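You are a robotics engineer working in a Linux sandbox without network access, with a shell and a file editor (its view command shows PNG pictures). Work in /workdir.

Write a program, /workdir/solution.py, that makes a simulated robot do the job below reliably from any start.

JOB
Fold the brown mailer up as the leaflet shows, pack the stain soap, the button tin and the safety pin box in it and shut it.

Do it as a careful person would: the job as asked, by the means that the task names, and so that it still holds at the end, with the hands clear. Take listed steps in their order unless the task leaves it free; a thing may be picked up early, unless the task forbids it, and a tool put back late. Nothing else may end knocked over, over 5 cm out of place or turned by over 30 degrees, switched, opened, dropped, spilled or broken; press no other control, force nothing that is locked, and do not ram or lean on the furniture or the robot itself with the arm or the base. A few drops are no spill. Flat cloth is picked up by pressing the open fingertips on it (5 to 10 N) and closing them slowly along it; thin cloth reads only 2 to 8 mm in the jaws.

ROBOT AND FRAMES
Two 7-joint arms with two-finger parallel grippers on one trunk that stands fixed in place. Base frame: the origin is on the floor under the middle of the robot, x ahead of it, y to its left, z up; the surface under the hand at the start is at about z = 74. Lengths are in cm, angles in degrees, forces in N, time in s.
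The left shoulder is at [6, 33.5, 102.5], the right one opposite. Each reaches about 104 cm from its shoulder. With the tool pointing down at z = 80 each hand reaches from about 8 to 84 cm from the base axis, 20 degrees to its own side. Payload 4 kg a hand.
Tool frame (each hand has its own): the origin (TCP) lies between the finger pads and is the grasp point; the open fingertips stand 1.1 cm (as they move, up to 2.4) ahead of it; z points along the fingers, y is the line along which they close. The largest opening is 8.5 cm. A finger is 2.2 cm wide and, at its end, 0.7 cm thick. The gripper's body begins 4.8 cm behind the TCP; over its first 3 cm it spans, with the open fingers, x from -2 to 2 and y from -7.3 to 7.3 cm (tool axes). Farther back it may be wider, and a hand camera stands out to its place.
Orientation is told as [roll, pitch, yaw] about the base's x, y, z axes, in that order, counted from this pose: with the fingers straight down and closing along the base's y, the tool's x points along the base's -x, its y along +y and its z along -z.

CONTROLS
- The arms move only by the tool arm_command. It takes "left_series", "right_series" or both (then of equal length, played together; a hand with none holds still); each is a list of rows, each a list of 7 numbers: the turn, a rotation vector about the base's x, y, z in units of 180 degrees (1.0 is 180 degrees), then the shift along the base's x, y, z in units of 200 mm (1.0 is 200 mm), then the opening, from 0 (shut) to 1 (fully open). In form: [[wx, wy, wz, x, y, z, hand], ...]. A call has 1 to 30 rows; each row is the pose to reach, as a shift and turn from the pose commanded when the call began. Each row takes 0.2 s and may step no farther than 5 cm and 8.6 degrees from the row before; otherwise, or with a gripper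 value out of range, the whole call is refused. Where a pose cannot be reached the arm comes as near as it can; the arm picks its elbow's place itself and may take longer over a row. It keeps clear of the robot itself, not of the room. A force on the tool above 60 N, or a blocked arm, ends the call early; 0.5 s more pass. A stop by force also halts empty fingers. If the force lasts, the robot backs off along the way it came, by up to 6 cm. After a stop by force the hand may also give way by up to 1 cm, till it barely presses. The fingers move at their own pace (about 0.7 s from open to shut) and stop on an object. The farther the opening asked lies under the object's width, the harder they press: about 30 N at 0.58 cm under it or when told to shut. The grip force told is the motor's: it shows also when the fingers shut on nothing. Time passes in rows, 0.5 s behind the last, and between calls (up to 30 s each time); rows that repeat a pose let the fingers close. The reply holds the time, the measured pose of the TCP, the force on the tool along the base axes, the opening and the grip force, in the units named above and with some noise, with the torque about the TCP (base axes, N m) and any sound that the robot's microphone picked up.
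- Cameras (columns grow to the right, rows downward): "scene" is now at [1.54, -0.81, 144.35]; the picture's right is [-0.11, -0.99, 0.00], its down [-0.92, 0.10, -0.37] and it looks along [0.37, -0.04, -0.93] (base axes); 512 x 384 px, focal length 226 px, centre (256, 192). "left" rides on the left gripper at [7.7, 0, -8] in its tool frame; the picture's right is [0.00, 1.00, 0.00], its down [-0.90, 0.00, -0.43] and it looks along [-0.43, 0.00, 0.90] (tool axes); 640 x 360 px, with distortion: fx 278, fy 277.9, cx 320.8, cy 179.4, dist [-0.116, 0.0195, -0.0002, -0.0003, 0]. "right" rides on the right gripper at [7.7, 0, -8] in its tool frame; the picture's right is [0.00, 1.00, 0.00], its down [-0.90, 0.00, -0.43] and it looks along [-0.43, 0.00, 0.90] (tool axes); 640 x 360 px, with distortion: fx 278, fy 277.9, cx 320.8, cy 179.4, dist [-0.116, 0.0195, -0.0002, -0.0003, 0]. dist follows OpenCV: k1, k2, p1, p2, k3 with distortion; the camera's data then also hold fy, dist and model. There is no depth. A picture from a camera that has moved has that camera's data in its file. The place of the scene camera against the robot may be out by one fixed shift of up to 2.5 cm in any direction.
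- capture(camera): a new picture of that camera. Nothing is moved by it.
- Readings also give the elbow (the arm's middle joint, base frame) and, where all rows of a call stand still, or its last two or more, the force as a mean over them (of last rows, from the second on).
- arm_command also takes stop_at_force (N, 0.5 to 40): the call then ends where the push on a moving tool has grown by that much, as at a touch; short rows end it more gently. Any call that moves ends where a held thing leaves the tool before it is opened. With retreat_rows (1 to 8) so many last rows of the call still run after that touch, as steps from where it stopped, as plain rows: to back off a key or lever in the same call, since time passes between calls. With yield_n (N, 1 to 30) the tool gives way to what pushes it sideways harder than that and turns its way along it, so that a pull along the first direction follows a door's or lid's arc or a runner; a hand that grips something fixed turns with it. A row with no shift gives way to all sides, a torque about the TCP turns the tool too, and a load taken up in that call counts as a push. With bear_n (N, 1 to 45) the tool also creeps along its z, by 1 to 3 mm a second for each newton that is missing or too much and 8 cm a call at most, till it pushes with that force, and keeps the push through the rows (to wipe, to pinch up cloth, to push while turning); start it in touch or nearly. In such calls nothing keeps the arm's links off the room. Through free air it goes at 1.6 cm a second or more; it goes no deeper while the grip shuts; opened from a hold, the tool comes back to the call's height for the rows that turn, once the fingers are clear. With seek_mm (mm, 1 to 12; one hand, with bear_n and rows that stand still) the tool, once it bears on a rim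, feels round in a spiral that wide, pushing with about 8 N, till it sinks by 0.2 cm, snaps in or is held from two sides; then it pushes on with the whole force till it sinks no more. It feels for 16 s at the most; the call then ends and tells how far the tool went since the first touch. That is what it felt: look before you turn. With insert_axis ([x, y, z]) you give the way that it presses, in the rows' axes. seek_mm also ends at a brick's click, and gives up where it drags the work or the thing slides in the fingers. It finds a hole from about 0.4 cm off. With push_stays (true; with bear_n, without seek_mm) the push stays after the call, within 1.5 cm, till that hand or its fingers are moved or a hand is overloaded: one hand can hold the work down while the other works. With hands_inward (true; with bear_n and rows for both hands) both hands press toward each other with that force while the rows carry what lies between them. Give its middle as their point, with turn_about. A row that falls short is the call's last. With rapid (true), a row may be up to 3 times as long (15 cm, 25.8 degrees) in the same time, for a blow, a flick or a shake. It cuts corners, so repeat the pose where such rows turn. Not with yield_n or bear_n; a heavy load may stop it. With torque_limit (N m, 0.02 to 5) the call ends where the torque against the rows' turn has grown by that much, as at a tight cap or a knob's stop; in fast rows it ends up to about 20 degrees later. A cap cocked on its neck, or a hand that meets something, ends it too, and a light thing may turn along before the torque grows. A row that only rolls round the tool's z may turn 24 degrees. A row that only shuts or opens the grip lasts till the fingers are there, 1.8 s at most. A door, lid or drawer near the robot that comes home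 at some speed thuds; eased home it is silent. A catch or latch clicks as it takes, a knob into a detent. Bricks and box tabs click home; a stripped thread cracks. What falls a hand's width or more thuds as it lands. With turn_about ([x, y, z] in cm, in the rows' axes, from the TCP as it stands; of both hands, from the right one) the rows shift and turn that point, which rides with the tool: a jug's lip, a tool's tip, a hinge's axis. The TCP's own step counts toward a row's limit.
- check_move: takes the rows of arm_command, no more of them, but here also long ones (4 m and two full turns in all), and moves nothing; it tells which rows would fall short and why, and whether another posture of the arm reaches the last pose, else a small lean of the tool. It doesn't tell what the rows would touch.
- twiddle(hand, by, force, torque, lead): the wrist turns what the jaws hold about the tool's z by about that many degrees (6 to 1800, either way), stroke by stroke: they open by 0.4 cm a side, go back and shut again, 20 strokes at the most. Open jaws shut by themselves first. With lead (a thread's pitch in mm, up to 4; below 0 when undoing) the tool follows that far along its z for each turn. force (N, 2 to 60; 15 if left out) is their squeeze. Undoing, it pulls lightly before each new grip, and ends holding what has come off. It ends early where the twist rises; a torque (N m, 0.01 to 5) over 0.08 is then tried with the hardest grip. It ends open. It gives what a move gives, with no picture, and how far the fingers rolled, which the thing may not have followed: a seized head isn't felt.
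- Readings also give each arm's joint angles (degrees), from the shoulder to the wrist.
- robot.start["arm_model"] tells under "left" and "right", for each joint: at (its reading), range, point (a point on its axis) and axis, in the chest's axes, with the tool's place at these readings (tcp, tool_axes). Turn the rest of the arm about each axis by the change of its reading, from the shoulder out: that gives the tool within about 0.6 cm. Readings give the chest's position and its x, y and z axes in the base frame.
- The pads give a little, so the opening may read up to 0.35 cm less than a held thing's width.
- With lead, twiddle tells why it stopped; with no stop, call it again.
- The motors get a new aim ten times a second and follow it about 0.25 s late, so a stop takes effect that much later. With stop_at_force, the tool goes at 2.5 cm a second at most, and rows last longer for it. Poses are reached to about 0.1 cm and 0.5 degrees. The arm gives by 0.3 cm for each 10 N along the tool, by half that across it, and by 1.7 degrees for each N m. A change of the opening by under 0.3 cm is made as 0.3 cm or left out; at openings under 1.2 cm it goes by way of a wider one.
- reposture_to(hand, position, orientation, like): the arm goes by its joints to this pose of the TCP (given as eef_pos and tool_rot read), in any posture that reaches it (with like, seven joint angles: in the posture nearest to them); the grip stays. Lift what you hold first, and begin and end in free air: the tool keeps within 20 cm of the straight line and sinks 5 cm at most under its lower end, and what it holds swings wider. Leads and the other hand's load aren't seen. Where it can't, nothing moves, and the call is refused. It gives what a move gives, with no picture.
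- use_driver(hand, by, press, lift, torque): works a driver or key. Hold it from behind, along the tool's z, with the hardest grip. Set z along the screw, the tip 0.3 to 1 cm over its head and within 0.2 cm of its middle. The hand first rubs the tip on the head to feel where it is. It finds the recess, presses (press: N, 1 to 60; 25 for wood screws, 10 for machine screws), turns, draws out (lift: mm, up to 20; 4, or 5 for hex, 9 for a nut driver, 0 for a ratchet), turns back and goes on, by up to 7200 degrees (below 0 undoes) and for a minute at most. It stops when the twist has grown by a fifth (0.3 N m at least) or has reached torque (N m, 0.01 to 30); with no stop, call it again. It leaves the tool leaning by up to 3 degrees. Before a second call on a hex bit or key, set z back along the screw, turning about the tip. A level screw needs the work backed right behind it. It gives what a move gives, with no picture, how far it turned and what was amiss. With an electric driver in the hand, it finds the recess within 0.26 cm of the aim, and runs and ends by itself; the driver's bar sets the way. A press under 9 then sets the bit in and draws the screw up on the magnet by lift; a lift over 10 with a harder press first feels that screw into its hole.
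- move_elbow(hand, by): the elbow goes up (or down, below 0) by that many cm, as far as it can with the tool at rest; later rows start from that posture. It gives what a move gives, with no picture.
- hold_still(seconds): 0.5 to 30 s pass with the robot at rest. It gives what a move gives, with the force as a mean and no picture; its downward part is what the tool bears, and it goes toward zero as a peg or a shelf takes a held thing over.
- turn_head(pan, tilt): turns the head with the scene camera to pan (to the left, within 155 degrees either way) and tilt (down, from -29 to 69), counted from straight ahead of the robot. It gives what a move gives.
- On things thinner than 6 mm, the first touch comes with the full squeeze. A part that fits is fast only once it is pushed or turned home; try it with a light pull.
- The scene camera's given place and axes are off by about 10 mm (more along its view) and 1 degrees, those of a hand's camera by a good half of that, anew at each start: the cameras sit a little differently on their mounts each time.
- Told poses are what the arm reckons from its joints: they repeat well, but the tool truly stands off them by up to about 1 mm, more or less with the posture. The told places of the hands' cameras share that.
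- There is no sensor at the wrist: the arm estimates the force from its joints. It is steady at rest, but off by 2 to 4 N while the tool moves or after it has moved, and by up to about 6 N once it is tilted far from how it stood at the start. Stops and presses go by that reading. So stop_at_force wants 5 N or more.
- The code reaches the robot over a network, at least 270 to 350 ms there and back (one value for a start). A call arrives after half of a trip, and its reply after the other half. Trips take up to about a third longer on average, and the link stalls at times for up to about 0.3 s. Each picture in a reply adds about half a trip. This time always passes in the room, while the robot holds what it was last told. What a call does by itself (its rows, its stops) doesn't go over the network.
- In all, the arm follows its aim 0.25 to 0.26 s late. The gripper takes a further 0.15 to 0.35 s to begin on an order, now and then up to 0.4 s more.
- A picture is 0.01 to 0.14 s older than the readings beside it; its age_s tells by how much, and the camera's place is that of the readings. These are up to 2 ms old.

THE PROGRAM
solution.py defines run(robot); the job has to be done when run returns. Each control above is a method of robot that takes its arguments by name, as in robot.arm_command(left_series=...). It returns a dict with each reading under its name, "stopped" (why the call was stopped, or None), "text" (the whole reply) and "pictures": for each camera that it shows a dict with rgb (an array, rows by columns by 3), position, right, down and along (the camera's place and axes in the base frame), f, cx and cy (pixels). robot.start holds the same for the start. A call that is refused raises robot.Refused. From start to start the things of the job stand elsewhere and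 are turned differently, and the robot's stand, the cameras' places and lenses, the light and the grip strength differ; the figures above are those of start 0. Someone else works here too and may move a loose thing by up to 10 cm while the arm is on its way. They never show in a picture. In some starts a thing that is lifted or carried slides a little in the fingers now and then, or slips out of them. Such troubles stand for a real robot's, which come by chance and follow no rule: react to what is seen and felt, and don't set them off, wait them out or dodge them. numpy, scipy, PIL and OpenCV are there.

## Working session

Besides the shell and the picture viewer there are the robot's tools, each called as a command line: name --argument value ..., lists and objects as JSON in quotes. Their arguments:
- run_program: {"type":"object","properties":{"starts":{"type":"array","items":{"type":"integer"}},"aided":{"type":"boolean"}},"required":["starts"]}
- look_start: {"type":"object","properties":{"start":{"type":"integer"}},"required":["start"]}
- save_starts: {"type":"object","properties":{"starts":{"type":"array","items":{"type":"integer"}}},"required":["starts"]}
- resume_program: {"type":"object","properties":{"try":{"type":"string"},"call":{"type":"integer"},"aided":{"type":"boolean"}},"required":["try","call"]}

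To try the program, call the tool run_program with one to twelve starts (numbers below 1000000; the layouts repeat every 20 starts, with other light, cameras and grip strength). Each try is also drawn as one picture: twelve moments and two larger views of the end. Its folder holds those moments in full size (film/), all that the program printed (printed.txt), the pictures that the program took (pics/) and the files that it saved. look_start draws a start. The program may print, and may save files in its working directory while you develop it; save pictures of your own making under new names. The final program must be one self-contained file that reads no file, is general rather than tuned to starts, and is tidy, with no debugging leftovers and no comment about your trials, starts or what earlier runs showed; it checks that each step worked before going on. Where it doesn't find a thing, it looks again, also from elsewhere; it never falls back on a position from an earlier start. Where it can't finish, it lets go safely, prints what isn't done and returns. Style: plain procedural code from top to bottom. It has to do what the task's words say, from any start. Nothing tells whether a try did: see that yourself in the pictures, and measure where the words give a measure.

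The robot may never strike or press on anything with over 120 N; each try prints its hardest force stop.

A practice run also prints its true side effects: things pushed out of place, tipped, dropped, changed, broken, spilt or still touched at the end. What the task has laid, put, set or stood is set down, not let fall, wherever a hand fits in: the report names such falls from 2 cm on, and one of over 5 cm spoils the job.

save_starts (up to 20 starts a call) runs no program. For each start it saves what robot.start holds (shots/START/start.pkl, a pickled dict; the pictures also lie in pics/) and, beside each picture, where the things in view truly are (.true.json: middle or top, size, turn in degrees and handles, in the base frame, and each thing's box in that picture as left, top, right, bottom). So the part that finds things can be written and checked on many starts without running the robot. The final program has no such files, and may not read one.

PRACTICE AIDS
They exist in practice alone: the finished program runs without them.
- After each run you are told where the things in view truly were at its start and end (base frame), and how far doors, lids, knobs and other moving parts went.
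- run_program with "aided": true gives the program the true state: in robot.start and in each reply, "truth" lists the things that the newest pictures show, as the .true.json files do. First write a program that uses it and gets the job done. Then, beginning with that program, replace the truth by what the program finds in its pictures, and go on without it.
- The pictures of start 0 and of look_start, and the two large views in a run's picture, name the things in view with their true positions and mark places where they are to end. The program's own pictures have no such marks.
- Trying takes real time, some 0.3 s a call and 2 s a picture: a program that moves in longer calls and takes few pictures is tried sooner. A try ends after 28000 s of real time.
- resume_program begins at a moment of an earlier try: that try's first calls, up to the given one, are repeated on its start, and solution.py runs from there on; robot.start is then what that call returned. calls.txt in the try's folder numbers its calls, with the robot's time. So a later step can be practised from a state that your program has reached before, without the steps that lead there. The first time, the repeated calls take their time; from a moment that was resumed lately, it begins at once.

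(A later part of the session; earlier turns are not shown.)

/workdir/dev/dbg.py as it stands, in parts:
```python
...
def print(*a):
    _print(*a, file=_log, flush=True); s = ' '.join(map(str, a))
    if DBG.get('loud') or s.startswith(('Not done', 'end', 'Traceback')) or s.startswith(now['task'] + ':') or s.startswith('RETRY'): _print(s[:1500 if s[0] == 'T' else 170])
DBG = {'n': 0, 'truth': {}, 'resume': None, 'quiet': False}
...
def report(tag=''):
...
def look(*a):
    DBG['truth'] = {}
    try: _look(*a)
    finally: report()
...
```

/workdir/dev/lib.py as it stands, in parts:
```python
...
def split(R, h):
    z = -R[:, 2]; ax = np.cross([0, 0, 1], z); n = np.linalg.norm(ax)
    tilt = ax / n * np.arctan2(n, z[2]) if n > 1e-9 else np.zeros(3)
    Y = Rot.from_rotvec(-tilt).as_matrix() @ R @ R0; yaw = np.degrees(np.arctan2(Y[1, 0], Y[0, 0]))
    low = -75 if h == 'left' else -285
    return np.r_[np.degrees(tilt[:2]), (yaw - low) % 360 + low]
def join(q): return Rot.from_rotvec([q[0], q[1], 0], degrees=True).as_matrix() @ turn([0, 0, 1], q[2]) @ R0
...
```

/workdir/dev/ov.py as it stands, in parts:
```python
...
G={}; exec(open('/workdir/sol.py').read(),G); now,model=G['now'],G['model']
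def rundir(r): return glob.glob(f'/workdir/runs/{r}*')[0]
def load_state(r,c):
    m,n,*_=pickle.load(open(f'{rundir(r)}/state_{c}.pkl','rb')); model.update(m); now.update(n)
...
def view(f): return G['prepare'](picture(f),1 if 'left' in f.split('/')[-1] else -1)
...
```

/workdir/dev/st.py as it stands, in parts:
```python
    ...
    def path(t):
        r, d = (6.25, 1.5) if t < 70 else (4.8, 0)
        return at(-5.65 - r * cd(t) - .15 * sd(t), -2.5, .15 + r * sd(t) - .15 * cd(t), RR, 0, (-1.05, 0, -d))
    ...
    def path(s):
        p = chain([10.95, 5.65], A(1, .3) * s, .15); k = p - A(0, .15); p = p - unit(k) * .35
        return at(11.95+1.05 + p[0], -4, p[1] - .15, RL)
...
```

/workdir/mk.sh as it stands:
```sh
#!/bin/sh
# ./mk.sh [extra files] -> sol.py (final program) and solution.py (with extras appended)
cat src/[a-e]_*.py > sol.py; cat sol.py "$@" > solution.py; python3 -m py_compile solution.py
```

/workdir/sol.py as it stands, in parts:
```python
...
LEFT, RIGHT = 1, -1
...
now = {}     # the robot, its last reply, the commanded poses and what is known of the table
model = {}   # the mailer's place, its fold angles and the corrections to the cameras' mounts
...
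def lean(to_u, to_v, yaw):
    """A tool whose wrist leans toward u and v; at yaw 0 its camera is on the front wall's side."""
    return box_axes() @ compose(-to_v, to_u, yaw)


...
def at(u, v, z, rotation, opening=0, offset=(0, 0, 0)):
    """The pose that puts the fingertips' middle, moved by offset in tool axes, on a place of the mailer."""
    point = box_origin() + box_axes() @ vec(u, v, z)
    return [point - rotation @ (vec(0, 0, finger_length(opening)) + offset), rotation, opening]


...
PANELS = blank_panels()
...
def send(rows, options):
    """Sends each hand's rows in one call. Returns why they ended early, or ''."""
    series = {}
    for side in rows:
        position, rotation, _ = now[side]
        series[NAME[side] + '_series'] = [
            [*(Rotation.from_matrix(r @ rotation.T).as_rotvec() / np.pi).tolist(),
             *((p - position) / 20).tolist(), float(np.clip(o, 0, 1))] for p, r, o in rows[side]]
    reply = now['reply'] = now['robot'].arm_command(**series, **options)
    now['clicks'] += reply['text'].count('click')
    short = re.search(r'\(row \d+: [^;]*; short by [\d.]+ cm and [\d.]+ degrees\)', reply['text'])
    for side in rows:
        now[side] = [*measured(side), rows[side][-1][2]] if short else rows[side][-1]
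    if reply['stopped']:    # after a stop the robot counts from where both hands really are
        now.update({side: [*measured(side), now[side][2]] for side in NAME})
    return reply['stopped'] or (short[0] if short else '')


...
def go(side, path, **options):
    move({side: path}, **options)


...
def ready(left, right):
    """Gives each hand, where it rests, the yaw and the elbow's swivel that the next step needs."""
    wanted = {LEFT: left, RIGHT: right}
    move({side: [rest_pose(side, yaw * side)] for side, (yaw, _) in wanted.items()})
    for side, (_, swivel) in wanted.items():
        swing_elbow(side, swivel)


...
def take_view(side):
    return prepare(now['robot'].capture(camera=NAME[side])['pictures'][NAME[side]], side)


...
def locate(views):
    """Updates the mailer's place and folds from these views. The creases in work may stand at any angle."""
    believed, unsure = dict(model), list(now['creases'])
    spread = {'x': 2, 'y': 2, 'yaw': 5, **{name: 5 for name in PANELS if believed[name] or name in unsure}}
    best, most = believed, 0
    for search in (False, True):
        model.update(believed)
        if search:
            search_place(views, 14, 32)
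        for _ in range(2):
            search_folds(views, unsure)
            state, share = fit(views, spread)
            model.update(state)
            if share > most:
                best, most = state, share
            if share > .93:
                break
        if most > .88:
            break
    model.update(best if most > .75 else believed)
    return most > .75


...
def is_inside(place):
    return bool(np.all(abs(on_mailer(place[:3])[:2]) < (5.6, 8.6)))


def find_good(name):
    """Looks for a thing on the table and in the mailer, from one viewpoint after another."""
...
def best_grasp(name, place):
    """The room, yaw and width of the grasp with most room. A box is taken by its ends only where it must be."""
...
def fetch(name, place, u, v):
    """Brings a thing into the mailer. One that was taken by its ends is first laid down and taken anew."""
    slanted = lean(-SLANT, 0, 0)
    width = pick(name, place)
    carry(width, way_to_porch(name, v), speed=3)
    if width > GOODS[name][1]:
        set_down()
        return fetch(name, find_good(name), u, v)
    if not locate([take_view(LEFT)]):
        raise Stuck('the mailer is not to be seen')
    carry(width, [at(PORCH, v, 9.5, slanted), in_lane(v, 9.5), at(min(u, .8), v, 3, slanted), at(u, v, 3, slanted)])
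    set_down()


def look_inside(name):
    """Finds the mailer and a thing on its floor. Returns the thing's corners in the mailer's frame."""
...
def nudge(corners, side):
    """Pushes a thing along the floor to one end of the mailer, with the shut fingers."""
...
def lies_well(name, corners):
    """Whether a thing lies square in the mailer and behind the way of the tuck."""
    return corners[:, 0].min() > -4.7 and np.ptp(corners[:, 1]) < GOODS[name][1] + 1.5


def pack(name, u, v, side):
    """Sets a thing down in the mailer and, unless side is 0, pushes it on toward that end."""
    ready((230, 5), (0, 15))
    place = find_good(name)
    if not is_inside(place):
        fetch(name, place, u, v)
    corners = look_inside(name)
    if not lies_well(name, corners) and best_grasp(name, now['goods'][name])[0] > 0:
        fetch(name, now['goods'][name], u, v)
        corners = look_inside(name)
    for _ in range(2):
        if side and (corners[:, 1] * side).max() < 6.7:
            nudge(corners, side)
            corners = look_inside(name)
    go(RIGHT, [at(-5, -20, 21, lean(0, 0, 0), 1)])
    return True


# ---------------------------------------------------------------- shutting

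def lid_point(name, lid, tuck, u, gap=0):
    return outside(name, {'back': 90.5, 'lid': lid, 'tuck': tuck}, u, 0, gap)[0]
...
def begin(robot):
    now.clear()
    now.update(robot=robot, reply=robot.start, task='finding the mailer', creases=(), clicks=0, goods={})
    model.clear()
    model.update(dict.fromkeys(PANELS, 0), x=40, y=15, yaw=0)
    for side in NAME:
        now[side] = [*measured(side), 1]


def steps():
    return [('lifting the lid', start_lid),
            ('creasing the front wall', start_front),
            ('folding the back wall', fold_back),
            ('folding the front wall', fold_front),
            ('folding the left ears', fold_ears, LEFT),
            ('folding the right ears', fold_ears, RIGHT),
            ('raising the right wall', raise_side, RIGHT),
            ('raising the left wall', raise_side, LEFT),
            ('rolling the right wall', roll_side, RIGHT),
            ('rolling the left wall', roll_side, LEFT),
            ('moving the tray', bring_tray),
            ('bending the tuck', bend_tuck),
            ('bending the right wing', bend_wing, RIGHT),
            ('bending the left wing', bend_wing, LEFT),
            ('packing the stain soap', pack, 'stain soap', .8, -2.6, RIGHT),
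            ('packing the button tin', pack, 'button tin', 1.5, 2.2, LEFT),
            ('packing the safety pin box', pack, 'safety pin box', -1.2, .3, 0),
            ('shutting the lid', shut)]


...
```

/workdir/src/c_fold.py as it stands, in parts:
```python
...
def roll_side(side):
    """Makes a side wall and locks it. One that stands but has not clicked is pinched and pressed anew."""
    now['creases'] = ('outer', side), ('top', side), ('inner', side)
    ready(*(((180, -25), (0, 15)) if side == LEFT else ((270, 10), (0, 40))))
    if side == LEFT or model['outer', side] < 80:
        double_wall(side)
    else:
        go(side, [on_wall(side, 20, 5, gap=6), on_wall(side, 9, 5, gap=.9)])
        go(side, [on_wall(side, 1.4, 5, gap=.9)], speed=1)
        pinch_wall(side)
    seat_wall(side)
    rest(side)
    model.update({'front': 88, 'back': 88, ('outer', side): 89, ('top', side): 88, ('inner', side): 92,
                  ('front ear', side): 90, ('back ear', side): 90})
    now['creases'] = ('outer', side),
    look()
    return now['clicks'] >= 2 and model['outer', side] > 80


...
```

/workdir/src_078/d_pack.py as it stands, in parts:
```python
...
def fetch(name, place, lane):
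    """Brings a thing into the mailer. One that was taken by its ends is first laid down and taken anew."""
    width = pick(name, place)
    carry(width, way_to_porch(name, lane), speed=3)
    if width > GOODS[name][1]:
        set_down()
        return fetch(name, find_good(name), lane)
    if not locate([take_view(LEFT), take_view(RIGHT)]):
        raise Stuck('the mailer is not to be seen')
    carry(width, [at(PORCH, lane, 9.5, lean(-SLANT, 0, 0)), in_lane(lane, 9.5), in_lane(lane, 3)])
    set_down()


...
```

```bash
cd /workdir; sed -n 386,404p runs/083_start52/calls.txt | tr '\n' ';' | sed 's/arm_command/a/g'; echo;  sed -n 408,420p runs/083_start52/calls.txt | tr '\n' ';' | sed 's/arm_command/a/g'; echo; sed -n 355,366p runs/083_start52/calls.txt | tr '\n' ';' | sed 's/arm_command/a/g'; echo; sed -n 424,433p runs/083_start22/calls.txt | tr '\n' ';' | sed 's/arm_command/a/g'; cat > dev/t2.py <<'E'
import sys,os; sys.path.insert(0,'/workdir/dev')
from ov import *
# left-only locate on all left pictures in the packing phase
for s in (22,33,35,36,57,50,40,49,51,52,54):
    r=f'083_start{s}'; st=sorted(int(f.split('_')[-1][:-4]) for f in glob.glob(rundir(r)+'/state_*.pkl'))
    fs=sorted(glob.glob(rundir(r)+'/pics/*_left.png'))[-9:-1]; out=[]
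    for f in fs:
        load_state(r,st[-4]); now['creases']=(); v=view(f); x,y=model['x'],model['y']
        state,sh=G['fit']([v],{'x':2,'y':2,'yaw':5,**{n:5 for n in G['PANELS'] if model[n]}})
        out.append(f"{sh:.2f}({state['x']-x:.1f},{state['y']-y:.1f})")
    print(s,' '.join(out))
E
OMP_NUM_THREADS=1 python3 dev/t2.py
```

```text
386 1130.8 s a;387 1131.3 s capture;388 1136.0 s a;389 1138.3 s a;390 1139.8 s a;391 1141.7 s a;392 1142.8 s a;393 1145.5 s a;394 1146.7 s a;395 1153.6 s a;396 1154.7 s a;397 1155.1 s capture;398 1155.7 s capture;399 1163.7 s a;400 1165.4 s a;401 1165.8 s capture;402 1170.5 s a;403 1170.8 s capture;404 1172.7 s a;
408 1180.0 s a;409 1182.5 s a;410 1183.7 s a;411 1186.0 s a;412 1186.3 s capture;413 1190.0 s a;414 1192.6 s a;415 1195.3 s a;416 1196.8 s a;417 1198.5 s a;418 1198.9 s capture;419 1199.5 s capture;420 1203.3 s a;
355 1067.0 s a;356 1075.2 s a;357 1076.5 s a;358 1076.9 s capture;359 1080.5 s a;360 1083.6 s a;361 1085.7 s a;362 1087.2 s a;363 1088.8 s a;364 1089.2 s capture;365 1089.9 s capture;366 1093.3 s a;
424 1159.6 s a;425 1159.9 s capture;426 1162.7 s a;427 1165.7 s a;428 1168.0 s a;429 1169.4 s a;430 1171.3 s a;431 1171.6 s capture;432 1172.1 s capture;433 1174.9 s a;22 0.93(-0.1,-0.1) 0.93(-0.1,-0.2) 0.93(-0.1,-0.1) 0.93(-0.1,-0.2) 0.93(-0.1,-0.2) 0.93(-0.1,-0.2) 0.93(-0.1,-0.2) 0.93(-0.1,-0.2)
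33 0.85(-0.1,-0.1) 0.90(-0.1,-0.1) 0.85(-0.1,-0.1) 0.86(-0.1,-0.1) 0.90(-0.1,-0.1) 0.86(-0.1,-0.0) 0.88(-0.1,-0.1) 0.88(-0.1,-0.1)
35 0.92(-0.2,-0.2) 0.94(-0.2,-0.2) 0.94(-0.2,-0.2) 0.93(-0.2,-0.2) 0.94(-0.2,-0.2) 0.93(-0.2,-0.3) 0.93(-0.2,-0.2) 0.93(-0.2,-0.3)
36 0.83(0.0,-0.5) 0.85(-0.0,-0.6) 0.83(0.0,-0.6) 0.82(0.0,-0.6) 0.89(0.0,-0.6) 0.90(0.0,-0.5) 0.84(-0.0,-0.6) 0.88(0.0,-0.5)
57 0.93(0.0,-0.4) 0.92(0.0,-0.4) 0.89(-0.0,-0.2) 0.88(0.0,-0.1) 0.90(0.0,-0.4) 0.90(0.0,-0.4) 0.90(0.0,-0.3) 0.89(0.0,-0.2)
50 0.92(-0.1,-0.1) 0.92(-0.1,-0.1) 0.92(-0.1,-0.1) 0.93(-0.1,-0.2) 0.92(-0.1,-0.1) 0.93(-0.1,-0.1) 0.93(-0.1,-0.2) 0.93(-0.1,-0.1)
40 0.95(0.0,-0.0) 0.95(0.0,-0.1) 0.95(0.0,-0.2) 0.95(0.0,-0.0) 0.95(0.0,-0.1) 0.94(-0.0,-0.1) 0.95(0.0,-0.1) 0.95(0.0,-0.0)
49 0.94(-0.1,-0.1) 0.95(-0.1,-0.1) 0.95(-0.1,-0.1) 0.94(-0.1,-0.0) 0.94(-0.1,-0.1) 0.95(-0.1,-0.0) 0.95(-0.1,-0.1) 0.94(-0.1,-0.0)
51 0.93(-0.1,-0.0) 0.92(-0.1,-0.0) 0.93(-0.1,-0.0) 0.94(-0.1,-0.0) 0.92(-0.1,-0.0) 0.93(-0.1,-0.0) 0.94(-0.1,-0.0) 0.92(-0.1,-0.0)
52 0.78(-0.1,-0.3) 0.76(-0.1,-0.4) 0.75(-0.1,-0.3) 0.76(-0.1,-0.4) 0.77(-0.1,-0.3) 0.77(-0.1,-0.4) 0.76(-0.0,-0.3) 0.84(-0.2,-0.4)
54 0.88(-0.2,-0.1) 0.84(-0.2,-0.3) 0.88(-0.2,-0.2) 0.88(-0.2,-0.2) 0.86(-0.2,-0.2) 0.89(-0.2,-0.2) 0.88(-0.2,-0.2) 0.85(-0.1,-0.1)
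```

```bash
cd /workdir; cat > dev/t2.py <<'E'
import sys,os; sys.path.insert(0,'/workdir/dev')
from ov import *
import re
for s in (22,33,35,36,57,50,40,49,51,52,54):
    r=f'083_start{s}'; st=sorted(int(f.split('_')[-1][:-4]) for f in glob.glob(rundir(r)+'/state_*.pkl'))
    fs=sorted(glob.glob(rundir(r)+'/pics/*.png')); fs=[f for f in fs if 'scene' not in f]
    k=[i for i in range(len(fs)-1) if 'right' in fs[i] and 'left' in fs[i+1] and int(fs[i+1].split('/')[-1][:3])==int(fs[i].split('/')[-1][:3])+1][-1]
    R,L=view(fs[k]) if 0 else None,None
    out=[]
    for lock in (0,1):
      for use in ('l','r','lr'):
        load_state(r,st[-1]); now['creases']=()
        R,L=view(fs[k]),view(fs[k+1])
        nom={'front':88.5,'back':88.5}
        for sd in (1,-1): nom.update({('outer',sd):89.5,('top',sd):88,('inner',sd):92,('front ear',sd):90,('back ear',sd):90})
        if lock: model.update(nom)
        x,y,w=model['x'],model['y'],model['yaw']
        state,sh=G['fit']([{'l':L,'r':R}[c] for c in use],{'x':2,'y':2,'yaw':5,**{n:5 for n in G['PANELS'] if model[n] and not (lock and n in nom)}})
        out.append(f"{use} {sh:.2f}({state['x']-x:5.2f},{state['y']-y:5.2f},{state['yaw']-w:4.1f})")
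    print(s,' '.join(out[:3]),'|',' '.join(out[3:]))
E
OMP_NUM_THREADS=1 python3 dev/t2.py; grep -h -A12 "^rolling the left" runs/083_start{22,33,35,36}/log.txt | grep "err" | cut -c1-220;  grep -h "err" runs/083_start*/log.txt | grep -E "^  \[(2[5-9]|3)" | cut -c1-150 | head -50
```

```text
22 l 0.93(-0.16,-0.11,-0.3) r 0.94( 0.02, 0.11,-0.1) lr 0.96(-0.00, 0.07, 0.0) | l 0.93(-0.08,-0.09, 0.2) r 0.94( 0.02,-0.11,-0.1) lr 0.96(-0.02,-0.11, 0.2)
33 l 0.93( 0.09,-0.01, 0.3) r 0.93(-0.01, 0.10,-0.0) lr 0.92( 0.00,-0.00, 0.0) | l 0.87( 0.20, 0.01, 1.0) r 0.93( 0.01, 0.40, 0.0) lr 0.95( 0.03, 0.38, 0.0)
35 l 0.94(-0.15, 0.02, 0.0) r 0.94( 0.04,-0.03,-0.3) lr 0.96( 0.00,-0.01,-0.0) | l 0.92(-0.11, 0.03, 0.4) r 0.94( 0.03, 0.19,-0.2) lr 0.96(-0.05, 0.18, 0.4)
36 l 0.85(-0.03,-0.00, 0.1) r 0.93( 0.01,-0.06,-0.2) lr 0.91( 0.01,-0.04,-0.1) | l 0.82( 0.10, 0.28, 1.0) r 0.93( 0.01, 0.54,-0.1) lr 0.92( 0.00, 0.54, 0.2)
57 l 0.89(-0.00, 0.07, 0.0) r 0.93(-0.00,-0.06,-0.0) lr 0.94( 0.00, 0.03, 0.0) | l 0.87( 0.14, 0.21, 0.9) r 0.94( 0.01, 0.24,-0.0) lr 0.95( 0.02, 0.24, 0.1)
50 l 0.93(-0.03, 0.01,-0.1) r 0.94(-0.02,-0.04,-0.0) lr 0.96(-0.02, 0.01,-0.1) | l 0.92( 0.08, 0.02, 0.6) r 0.93(-0.01, 0.06,-0.0) lr 0.96(-0.00, 0.05, 0.0)
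40 l 0.95(-0.01, 0.00, 0.1) r 0.94( 0.01,-0.02,-0.1) lr 0.97( 0.00, 0.00,-0.0) | l 0.95( 0.09,-0.00, 0.8) r 0.94( 0.01, 0.02,-0.1) lr 0.97( 0.00, 0.02, 0.1)
49 l 0.94(-0.11,-0.00,-0.3) r 0.94( 0.03, 0.03,-0.1) lr 0.97( 0.00, 0.00,-0.0) | l 0.94(-0.00,-0.01, 0.5) r 0.93( 0.03, 0.01,-0.0) lr 0.97( 0.01, 0.02, 0.2)
51 l 0.94(-0.05,-0.00,-0.1) r 0.94( 0.02, 0.01,-0.0) lr 0.94( 0.00,-0.00,-0.0) | l 0.90( 0.06, 0.02, 0.5) r 0.93( 0.02, 0.16, 0.1) lr 0.96( 0.02, 0.13, 0.3)
52 l 0.78( 0.02,-0.33, 0.3) r 0.92(-0.01,-0.03,-0.1) lr 0.87(-0.01,-0.20, 0.1) | l 0.76( 0.14,-0.28, 1.4) r 0.92(-0.01, 0.21,-0.1) lr 0.87(-0.02, 0.18, 0.3)
54 l 0.86( 0.04, 0.01, 0.1) r 0.93(-0.01,-0.06, 0.0) lr 0.93(-0.00, 0.00,-0.0) | l 0.87( 0.16, 0.02, 0.6) r 0.94(-0.01, 0.16, 0.1) lr 0.92( 0.02, 0.12,-0.1)
  [34] 37.3 12.4 -4.2 err -0.00 -0.00 -0.2 sh0.98  |
  [262] 43.1 14.0 -0.6 err -0.06 0.08 0.4 sh0.95 rfe=90 ro=90 rt=84 ri=95 | F87 B88 rfe90 rbe90 ro90 rt88 ri92
  [293] 43.2 14.2 0.9 err -0.03 0.09 0.9 sh0.94 lbe=90 lo=90 lt=88 li=91 | F89 lfe90 lbe90 lo92 lt88 li92
  [304] 42.9 10.0 0.6 err 0.05 0.06 0.6 sh0.94 L=-14 rbe=90 |
  [323] 42.8 9.9 0.7 err 0.03 -0.04 0.7 sh0.87 T=74 rw=-14(0) | T77
  [336] 42.8 9.9 1.1 err 0.02 -0.05 0.1 sh0.94 rw=87 | B90 L-16 lo90 rw84
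  [351] 42.8 10.1 1.6 err 0.08 0.19 0.6 sh0.96 lw=89 | L-14 lo92 lw89 ro88
  [31] 35.7 15.2 -0.9 err 0.06 -0.04 -0.9 sh0.98  |
  [253] 43.6 22.0 -1.9 err 0.08 -0.03 0.1 sh0.95 ro=90 rt=86 ri=93 | F87 B87 rbe90 ro89 rt88 ri92
  [284] 43.7 21.9 -1.6 err 0.17 0.12 -0.6 sh0.95 lbe=90 lo=90 lt=90 li=89 rbe=90 | B89 lfe90 lbe90 lo90 lt88 li92 ro88
  [295] 42.8 9.5 -0.7 err -0.06 -0.35 -0.7 sh0.89 B=89 L=-13 | F90 B88 L-10 lo85 ro95
  [314] 42.8 9.5 -0.8 err 0.00 -0.38 0.2 sh0.90 T=75 rw=-12(0) | T76
  [327] 42.9 9.5 -0.9 err 0.17 -0.38 0.1 sh0.94 rw=86 | B90 rw85
  [342] 42.9 9.5 -1.2 err 0.08 -0.42 -0.2 sh0.93 lw=91(83) | L-8 T75 lbe88 lw83
  [365] 42.9 9.5 -1.1 err 0.07 -0.40 -0.1 sh0.92 lw=91(81) | lw81 rfe88 rbe88 ro96
  [33] 35.2 9.9 0.9 err 0.06 -0.04 -0.1 sh0.98  |
  [252] 43.5 10.2 -0.9 err 0.05 -0.04 0.1 sh0.95 rbe=90 ro=90 rt=88 ri=92 | F87 B87 L-9 rfe90 rbe90 ro91 rt88 ri92
  [283] 43.3 10.1 -0.1 err 0.07 -0.06 0.9 sh0.94 lbe=90 lo=90 lt=89 li=91 | F89 lfe90 lbe90 lo89 lt88 li92
  [302] 43.2 10.2 0.9 err 0.01 -0.04 0.9 sh0.88 T=74 rw=-13(0) | T78
  [315] 43.1 10.5 1.9 err 0.04 0.19 0.9 sh0.93 rw=87 | L-7 lo91 rw83
  [330] 43.1 10.4 2.7 err 0.07 -0.12 0.7 sh0.94 lw=90(83) | B89 lo88 lw83
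  [32] 36.2 16.8 5.2 err -0.12 0.07 0.2 sh0.98  |
  [265] 43.4 19.6 -1.8 err -0.04 -0.03 0.2 sh0.94 rfe=90 ro=90 rt=86 ri=93 | F88 B87 lo38 rbe90 ro90 rt88 ri92
  [296] 43.4 19.8 -0.7 err -0.04 0.22 0.3 sh0.91 lbe=90 lo=90 lt=89 li=90 | F90 B89 lfe90 lbe90 lo90 lt88 li92
  [307] 43.1 9.9 0.5 err 0.19 0.13 0.5 sh0.50 L=-13 rbe=90 | ro89
  [326] 43.1 9.5 0.7 err 0.06 -0.33 -0.3 sh0.78 T=73 rw=-14(0) | T77 lo85 ro93
  [339] 42.9 9.6 0.9 err -0.06 -0.22 -0.1 sh0.90 rw=86 | B91 rw84
  [354] 42.9 9.9 0.9 err -0.02 0.15 -0.1 sh0.93 lw=90(83) | L-9 T75 lo90 lw83 ro92
  [34] 32.4 13.0 -5.7 err 0.06 0.06 0.3 sh0.98  |
  [262] 40.0 16.6 -0.3 err 0.06 0.22 -0.3 sh0.96 lo=35 ro=90 rt=86 ri=94 | F87 B87 lo35 rfe90 rbe90 ro89 rt88 ri92
  [291] 40.0 16.8 0.4 err 0.12 0.18 -0.6 sh0.96 lbe=90 lo=90 lt=89 li=90 rbe=90 | F89 B89 lfe90 lbe90 lo91 lt88 li92
  [302] 39.7 9.7 -0.3 err 0.08 -0.06 -0.3 sh0.94  | lo89 ro91
  [321] 39.6 9.7 -0.4 err 0.08 -0.08 -0.4 sh0.93 T=73 rw=-14(0) | T77
  [334] 39.5 9.7 -0.4 err 0.13 -0.05 -0.4 sh0.97 rw=88 | rw84
  [349] 39.4 9.7 -0.7 err 0.04 0.04 -0.7 sh0.97 lw=89(83) | T74 lbe88 lw83 rbe88
  [31] 32.4 14.3 0.2 err -0.04 0.00 0.2 sh0.98  | L2
  [270] 39.2 17.3 -0.2 err -4.69 7.86 73.8 sh0.20 F=80(88) B=76(88) lfe=78(87) ro=50(89) rt=37(88) ri=72(92) | F88 B88 rfe90 rbe90 ro89 rt88 ri92
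  [285] 39.2 17.3 -0.2 err -4.69 7.86 73.8 sh0.13 B=76(88) lfe=78(87) ro=50(89) rt=37(88) ri=72(92) |
  [32] 36.2 10.3 -3.4 err -0.05 0.02 -0.4 sh0.98  |
  [261] 43.4 8.8 -0.3 err 0.01 0.10 0.7 sh0.96 lo=35 ro=90 rt=86 ri=94 | F87 B89 lo35 rfe90 rbe90 ro90 rt88 ri92
  [291] 43.4 8.6 -0.2 err -0.05 -0.07 -0.2 sh0.96 lbe=90 lo=90 lt=89 li=91 rbe=90 | F89 lfe90 lbe90 lo89 lt88 li92
  [310] 43.3 8.6 0.2 err 0.07 -0.09 0.2 sh0.92 T=73 rw=-14(0) | T76 ro92
  [323] 43.2 8.8 0.5 err 0.07 -0.03 0.5 sh0.97 rw=88(84) | rw84
  [338] 43.1 8.8 0.5 err 0.04 -0.05 0.5 sh0.97 lw=88(83) | T74 lbe84 lw83
  [32] 35.6 19.9 -2.9 err -0.11 0.03 0.1 sh0.97  |
  [252] 43.2 23.8 -0.2 err -0.06 0.17 -0.2 sh0.97 rbe=90 ro=90 rt=86 ri=94 | F87 B87 rfe90 rbe90 ro89 rt88 ri92
  [282] 43.2 24.0 -0.0 err 0.04 0.21 -0.0 sh0.94 lbe=90 lo=90 lt=89 li=91 | F89 B88 lfe90 lbe90 lo91 lt88 li92
  [293] 42.9 11.8 -0.0 err -0.09 -0.02 -0.0 sh0.94 F=90 B=89 | L-12 lo89 ro91
  [312] 42.8 11.7 -0.1 err 0.01 -0.11 -0.1 sh0.92 T=73(77) rw=-13(0) | T77
  [325] 42.7 11.8 -0.3 err 0.05 -0.13 -0.3 sh0.97 rw=88 | L-14 lo88 rw84
```

```bash
cd /workdir; cat > dev/p3.py <<'E'
from dev.ed import *
sub(B,'''    believed, unsure = dict(model), list(now['creases'])
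    spread = {'x': 2, 'y': 2, 'yaw': 5, **{name: 5 for name in PANELS if believed[name] or name in unsure}}
''','''    believed, unsure = {**model, **now['locked']}, list(now['creases'])
    loose = [name for name in PANELS if (believed[name] or name in unsure) and name not in now['locked']]
    spread = {'x': 2, 'y': 2, 'yaw': 5, **dict.fromkeys(loose, 5)}
''')
sub(C,'''    model.update({'front': 88, 'back': 88, ('outer', side): 89, ('top', side): 88, ('inner', side): 92,
                  ('front ear', side): 90, ('back ear', side): 90})
    now['creases'] = ('outer', side),
    look()
    return now['clicks'] >= 2 and model['outer', side] > 80
''','''    wall = {('outer', side): 89.7, ('top', side): 88, ('inner', side): 92,
            ('front ear', side): 90, ('back ear', side): 90}
    model.update(wall, front=88, back=88)
    now['creases'] = ('outer', side),
    look()
    if now['clicks'] < 2 or model['outer', side] < 80:
        return False
    now['locked'].update(wall, **({'front': 89, 'back': 89} if side == LEFT else {}))
    return True
''')
sub(E,"creases=(), clicks=0, goods={})","creases=(), clicks=0,\n               locked={}, goods={}, gap={})")
sub(D,"if not locate([take_view(LEFT)]):","if not locate([take_view(LEFT), take_view(RIGHT)]):")
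fn(D,'pack','''
def pack(name, u, v, side):
    """Sets a thing down in the mailer and pushes it on toward one end. With side 0 it goes between the others."""
    if not side:
        v += np.clip(np.mean(list(now['gap'].values())), -1, .3)
    ready((230, 5), (0, 15))
    place = find_good(name)
    if not is_inside(place):
        fetch(name, place, u, v)
    corners = look_inside(name)
    if not lies_well(name, corners) and best_grasp(name, now['goods'][name])[0] > 0:
        fetch(name, now['goods'][name], u, v)
        corners = look_inside(name)
    for _ in range(2):
        if side and (corners[:, 1] * side).max() < 6.7:
            nudge(corners, side)
            corners = look_inside(name)
    now['gap'][side] = (corners[:, 1] * side).min() * side
    go(RIGHT, [at(-5, -20, 21, lean(0, 0, 0), 1)])
    return True
''')
sub(E,"'safety pin box', -1.2, .3, 0)","'safety pin box', -1.1, .3, 0)")
E
PYTHONPATH=. python3 dev/p3.py; cat > dev/x.py <<'E'
DBG.update(vs={'lifting the lid': 0, 'rolling the right wall': 1, 'moving the tray': 0, 'shutting the lid': 1})
_up = walls_upright
def walls_upright():
    global fit
    f0 = fit
    def spy(*a):
        r = f0(*a); T = DBG['truth']
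        print(f"   walls seen {r[0]['front']:.1f} {r[0]['back']:.1f} sh {r[1]:.2f} true", [round(T[k]['now'], 1) for k in ('front wall', 'back wall') if k in T]); return r
    DBG['truth'] = {}; fit = spy
    try: return _up()
    finally: fit = f0
_loc = locate
def locate(views):
    ok = _loc(views)
    if 'packing' in now['task']: report('loc ')
    return ok
E
grep -n "now\['goods'\]\|now.update\|begin" dev/mock.py dev/mock_more.py | head; ./mk.sh dev/dbg.py dev/x.py; export OMP_NUM_THREADS=1; timeout 500 python3 dev/mock.py 'zzz' 0 2>&1 | tail -5
```

```text
dev/mock_more.py:2:def _spot(name,view): now['goods'][name]=_P[name].copy(); return _P[name].copy(),None
rows (3239, 330)
```

run_program --starts '[61,63,65,66,67,68,78,79,64,71,72,60]' --aided true

```text
start 61: the program ran to its end; ended at 1301 s after 483 calls; force stops 0; side effects: none; picture: runs/088_start61/film.png
truly, at the start (base frame, cm): brown mailer middle [36.4, 20.8, 74.1], turned -105.0 degrees; stain soap middle [42.1, -16.6, 75.7], turned -78.0 degrees; brown mailer inside top [36.8, 20.7, 74.3], turned -105.0 degrees; button tin middle [33.2, -17.9, 75.7], turned -82.0 degrees; safety pin box middle [50.6, -15.5, 75.7], turned -87.0 degrees; goods board middle [42.1, -16.6, 74.4], turned -82.0 degrees; brown mailer left back ear middle [47.8, 29.6, 74.1], turned to 0.0 degrees (shut 90.0, open 0.0); brown mailer back wall middle [44.9, 18.5, 74.1], turned to -0.0 degrees (shut 90.0, open 0.0); brown mailer left lid wing middle [56.0, 26.3, 74.1], turned to 0.0 degrees (shut 90.0, open 0.0); brown mailer left outer wall middle [39.7, 32.8, 74.1], turned to -0.0 degrees (shut 90.0, open 0.0); brown mailer lid middle [53.2, 16.2, 74.1], turned to -0.0 degrees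 (shut 90.0, open 0.0); brown mailer left wall top middle [40.6, 36.2, 74.1], turned to 0.0 degrees (shut 90.0, open 0.0); brown mailer left inner wall middle [41.5, 39.5, 74.1], turned to 0.0 degrees (shut 90.0, open 0.0); brown mailer tuck flap middle [61.2, 14.0, 74.1], turned to -0.0 degrees (shut 90.0, open 0.0); brown mailer left front ear middle [31.1, 34.1, 74.1], turned to -0.0 degrees (shut 90.0, open 0.0); brown mailer right lid wing middle [50.5, 6.0, 74.1], turned to 0.0 degrees (shut 90.0, open 0.0)
truly, at the end (base frame, cm): brown mailer right wall top middle [42.9, 0.9, 80.5], turned to 84.4 degrees (shut 90.0, open 0.0); brown mailer left wall top middle [42.6, 19.0, 80.5], turned to 89.7 degrees (shut 90.0, open 0.0); goods board middle [42.1, -16.6, 74.4], turned -82.0 degrees; brown mailer right outer wall middle [42.9, 0.6, 77.3], turned to 89.6 degrees (shut 90.0, open 0.0); brown mailer left outer wall middle [42.6, 19.3, 77.3], turned to 89.6 degrees (shut 90.0, open 0.0); brown mailer right lid wing middle [42.9, 1.7, 78.0], turned to 89.0 degrees (shut 90.0, open 0.0); brown mailer left lid wing middle [42.6, 18.1, 78.0], turned to 92.0 degrees (shut 90.0, open 0.0); brown mailer right inner wall middle [42.8, 1.3, 77.4], turned to 94.9 degrees (shut 90.0, open 0.0); brown mailer left inner wall middle [42.6, 18.6, 77.4], turned to 89.6 degrees (shut 90.0, open 0.0); brown mailer lid middle [42.7, 10.0, 80.3], turned to 89.9 degrees (shut 90.0, open 0.0); brown mailer tuck flap middle [37.3, 9.9, 77.4], turned to 89.8 degrees (shut 90.0, open 0.0); brown mailer back wall middle [48.3, 10.1, 77.3], turned to 91.2 degrees (shut 90.0, open 0.0); brown mailer front wall middle [37.0, 9.9, 77.3], turned to 89.2 degrees (shut 90.0, open 0.0);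 mailer leaflet middle [67.5, 59.0, 88.3], turned -90.0 degrees; orange t-shirt middle [42.1, 72.6, 77.7], its own corners (two of the hem, then the upper outer ends) [[42.6, 64.7, 74.6], [41.7, 71.9, 74.6], [51.9, 77.5, 74.6], [34.4, 67.1, 74.6]], the middle of its top edge [44.4, 81.0, 75.0], 20% lying open; dryer basket middle [43.0, 72.3, 78.5], turned 0.0 degrees
truly, parts that move: brown mailer left back ear turns from 90 (shut) to 0 (open) degrees: 0 at the start, -2.3 to 146.9 on the way, 89.5 at the end; brown mailer back wall turns from 90 (shut) to 0 (open) degrees: -0 at the start, -0 to 135.7 on the way, 91.2 at the end; brown mailer left lid wing turns from 90 (shut) to 0 (open) degrees: 0 at the start, 0 to 155.4 on the way, 92 at the end; brown mailer left outer wall turns from 90 (shut) to 0 (open) degrees: -0 at the start, -0.1 to 90.4 on the way, 89.6 at the end; brown mailer lid turns from 90 (shut) to 0 (open) degrees: -0 at the start, -37.6 to 89.9 on the way, 89.9 at the end; brown mailer left wall top turns from 90 (shut) to 0 (open) degrees: 0 at the start, 0 to 99.3 on the way, 89.7 at the end; brown mailer left inner wall turns from 90 (shut) to 0 (open) degrees: 0 at the start, -0.1 to 107.8 on the way, 89.6 at the end; brown mailer tuck flap turns from 90 (shut) to 0 (open) degrees: -0 at the start, -0 to 140.9 on the way, 89.8 at the end
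packing the button tin: the mailer is not to be seen
end @483 t=1300

start 63: the program ran to its end; ended at 1450 s after 539 calls; force stops 0; side effects: none; picture: runs/088_start63/film.png
truly, at the start (base frame, cm): brown mailer middle [34.6, 15.7, 74.1], turned -92.0 degrees; stain soap middle [51.9, -18.0, 75.7], turned 92.0 degrees; brown mailer inside top [35.0, 15.7, 74.3], turned -92.0 degrees; button tin middle [60.9, -18.3, 75.7], turned 88.0 degrees; safety pin box middle [43.4, -17.7, 75.7], turned 83.0 degrees; goods board middle [51.9, -18.0, 74.4], turned 88.0 degrees; brown mailer left lid wing middle [52.4, 25.6, 74.1], turned to 0.0 degrees (shut 90.0, open 0.0); brown mailer left back ear middle [43.6, 26.9, 74.1], turned to 0.0 degrees (shut 90.0, open 0.0); brown mailer lid middle [52.0, 15.1, 74.1], turned to -0.0 degrees (shut 90.0, open 0.0); brown mailer back wall middle [43.4, 15.4, 74.1], turned to -0.0 degrees (shut 90.0, open 0.0); brown mailer tuck flap middle [60.3, 14.8, 74.1], turned to -0.0 degrees (shut 90.0, open 0.0); brown mailer left outer wall middle [35.0, 28.2, 74.1], turned to -0.0 degrees (shut 90.0, open 0.0); brown mailer left wall top middle [35.1, 31.7, 74.1], turned to 0.0 degrees (shut 90.0, open 0.0); brown mailer right lid wing middle [51.7, 4.6, 74.1], turned to 0.0 degrees (shut 90.0, open 0.0); brown mailer left inner wall middle [35.2, 35.1, 74.1], turned to 0.0 degrees (shut 90.0, open 0.0); brown mailer right back ear middle [42.8, 3.9, 74.1], turned to 0.0 degrees (shut 90.0, open 0.0)
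truly, at the end (base frame, cm): brown mailer left wall top middle [43.2, 20.1, 80.5], turned to 89.4 degrees (shut 90.0, open 0.0); brown mailer right wall top middle [43.0, 2.1, 80.5], turned to 85.5 degrees (shut 90.0, open 0.0); brown mailer left outer wall middle [43.2, 20.4, 77.3], turned to 89.6 degrees (shut 90.0, open 0.0); brown mailer right outer wall middle [43.0, 1.7, 77.3], turned to 89.6 degrees (shut 90.0, open 0.0); brown mailer left lid wing middle [43.3, 19.3, 77.9], turned to 89.7 degrees (shut 90.0, open 0.0); brown mailer right lid wing middle [43.1, 2.9, 77.9], turned to 89.0 degrees (shut 90.0, open 0.0); brown mailer right inner wall middle [43.0, 2.5, 77.4], turned to 93.8 degrees (shut 90.0, open 0.0); brown mailer left inner wall middle [43.2, 19.7, 77.4], turned to 89.9 degrees (shut 90.0, open 0.0); goods board middle [51.9, -18.0, 74.4], turned 88.0 degrees; brown mailer lid middle [43.2, 11.1, 80.3], turned to 90.8 degrees (shut 90.0, open 0.0); brown mailer back wall middle [48.7, 11.0, 77.3], turned to 91.1 degrees (shut 90.0, open 0.0); brown mailer tuck flap middle [37.7, 11.2, 77.3], turned to 88.8 degrees (shut 90.0, open 0.0); brown mailer front wall middle [37.4, 11.2, 77.3], turned to 89.3 degrees (shut 90.0, open 0.0); mailer leaflet middle [67.5, 54.0, 88.3], turned -90.0 degrees; orange t-shirt middle [42.1, 67.6, 77.7], its own corners (two of the hem, then the upper outer ends) [[42.5, 59.7, 74.6], [41.7, 66.9, 74.6], [51.9, 72.5, 74.6], [34.4, 62.1, 74.6]], the middle of its top edge [44.4, 76.0, 75.0], 20% lying open; dryer basket middle [43.0, 67.3, 78.5], turned 0.0 degrees
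truly, parts that move: brown mailer left lid wing turns from 90 (shut) to 0 (open) degrees: 0 at the start, 0 to 151.5 on the way, 89.7 at the end; brown mailer left back ear turns from 90 (shut) to 0 (open) degrees: 0 at the start, -3.2 to 147.7 on the way, 89.5 at the end; brown mailer lid turns from 90 (shut) to 0 (open) degrees: -0 at the start, -37.5 to 90.9 on the way, 90.8 at the end; brown mailer back wall turns from 90 (shut) to 0 (open) degrees: -0 at the start, -0 to 136.2 on the way, 91.1 at the end; brown mailer tuck flap turns from 90 (shut) to 0 (open) degrees: -0 at the start, -0 to 141.5 on the way, 88.8 at the end; brown mailer left outer wall turns from 90 (shut) to 0 (open) degrees: -0 at the start, -0.1 to 90.4 on the way, 89.6 at the end; brown mailer left wall top turns from 90 (shut) to 0 (open) degrees: 0 at the start, 0 to 99.6 on the way, 89.4 at the end; brown mailer right lid wing turns from 90 (shut) to 0 (open) degrees: 0 at the start, -31.5 to 146.9 on the way, 89 at the end
packing the button tin: the mailer is not to be seen
packing the button tin: the mailer is not to be seen
packing the button tin: the mailer is not to be seen
end @539 t=1449

start 65: the program ran to its end; ended at 1248 s after 457 calls; force stops 0; side effects: none; picture: runs/088_start65/film.png
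truly, at the start (base frame, cm): brown mailer middle [37.0, 12.6, 74.1], turned -113.0 degrees; stain soap middle [47.7, -18.2, 75.7], turned -99.0 degrees; brown mailer inside top [37.4, 12.4, 74.3], turned -113.0 degrees; button tin middle [38.9, -16.2, 75.7], turned -103.0 degrees; safety pin box middle [56.0, -20.1, 75.7], turned -108.0 degrees; goods board middle [47.7, -18.2, 74.4], turned -103.0 degrees; brown mailer left back ear middle [49.5, 19.8, 74.1], turned to 0.0 degrees (shut 90.0, open 0.0); brown mailer left lid wing middle [57.2, 15.5, 74.1], turned to 0.0 degrees (shut 90.0, open 0.0); brown mailer left outer wall middle [41.9, 24.1, 74.1], turned to -0.0 degrees (shut 90.0, open 0.0); brown mailer left wall top middle [43.2, 27.3, 74.1], turned to 0.0 degrees (shut 90.0, open 0.0); brown mailer back wall middle [45.2, 9.2, 74.1], turned to -0.0 degrees (shut 90.0, open 0.0); brown mailer left inner wall middle [44.5, 30.5, 74.1], turned to 0.0 degrees (shut 90.0, open 0.0); brown mailer lid middle [53.1, 5.8, 74.1], turned to -0.0 degrees (shut 90.0, open 0.0); brown mailer right lid wing middle [49.1, -3.9, 74.1], turned to 0.0 degrees (shut 90.0, open 0.0); brown mailer left front ear middle [33.5, 26.5, 74.1], turned to -0.0 degrees (shut 90.0, open 0.0); brown mailer tuck flap middle [60.8, 2.6, 74.1], turned to -0.0 degrees (shut 90.0, open 0.0)
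truly, at the end (base frame, cm): brown mailer left wall top middle [42.5, 19.0, 80.5], turned to 88.5 degrees (shut 90.0, open 0.0); brown mailer right wall top middle [42.9, 1.0, 80.5], turned to 86.3 degrees (shut 90.0, open 0.0); brown mailer left outer wall middle [42.5, 19.4, 77.3], turned to 89.6 degrees (shut 90.0, open 0.0); brown mailer right outer wall middle [42.9, 0.7, 77.3], turned to 89.6 degrees (shut 90.0, open 0.0); brown mailer left lid wing middle [42.6, 18.2, 78.0], turned to 89.2 degrees (shut 90.0, open 0.0); brown mailer right lid wing middle [43.0, 1.8, 78.0], turned to 89.0 degrees (shut 90.0, open 0.0); goods board middle [47.7, -18.2, 74.4], turned -103.0 degrees; brown mailer left inner wall middle [42.5, 18.6, 77.4], turned to 90.8 degrees (shut 90.0, open 0.0); brown mailer right inner wall middle [42.9, 1.4, 77.4], turned to 93.0 degrees (shut 90.0, open 0.0); brown mailer lid middle [42.7, 10.0, 80.3], turned to 90.3 degrees (shut 90.0, open 0.0); brown mailer tuck flap middle [37.3, 9.9, 77.4], turned to 89.4 degrees (shut 90.0, open 0.0); brown mailer front wall middle [37.0, 9.9, 77.3], turned to 89.3 degrees (shut 90.0, open 0.0); brown mailer back wall middle [48.3, 10.1, 77.3], turned to 91.1 degrees (shut 90.0, open 0.0); mailer leaflet middle [67.5, 55.3, 88.3], turned -90.0 degrees; orange t-shirt middle [42.1, 67.6, 77.7], its own corners (two of the hem, then the upper outer ends) [[42.5, 59.7, 74.6], [41.7, 66.9, 74.6], [51.9, 72.5, 74.6], [34.4, 62.1, 74.6]], the middle of its top edge [44.4, 76.0, 75.0], 20% lying open; dryer basket middle [43.0, 67.3, 78.5], turned 0.0 degrees
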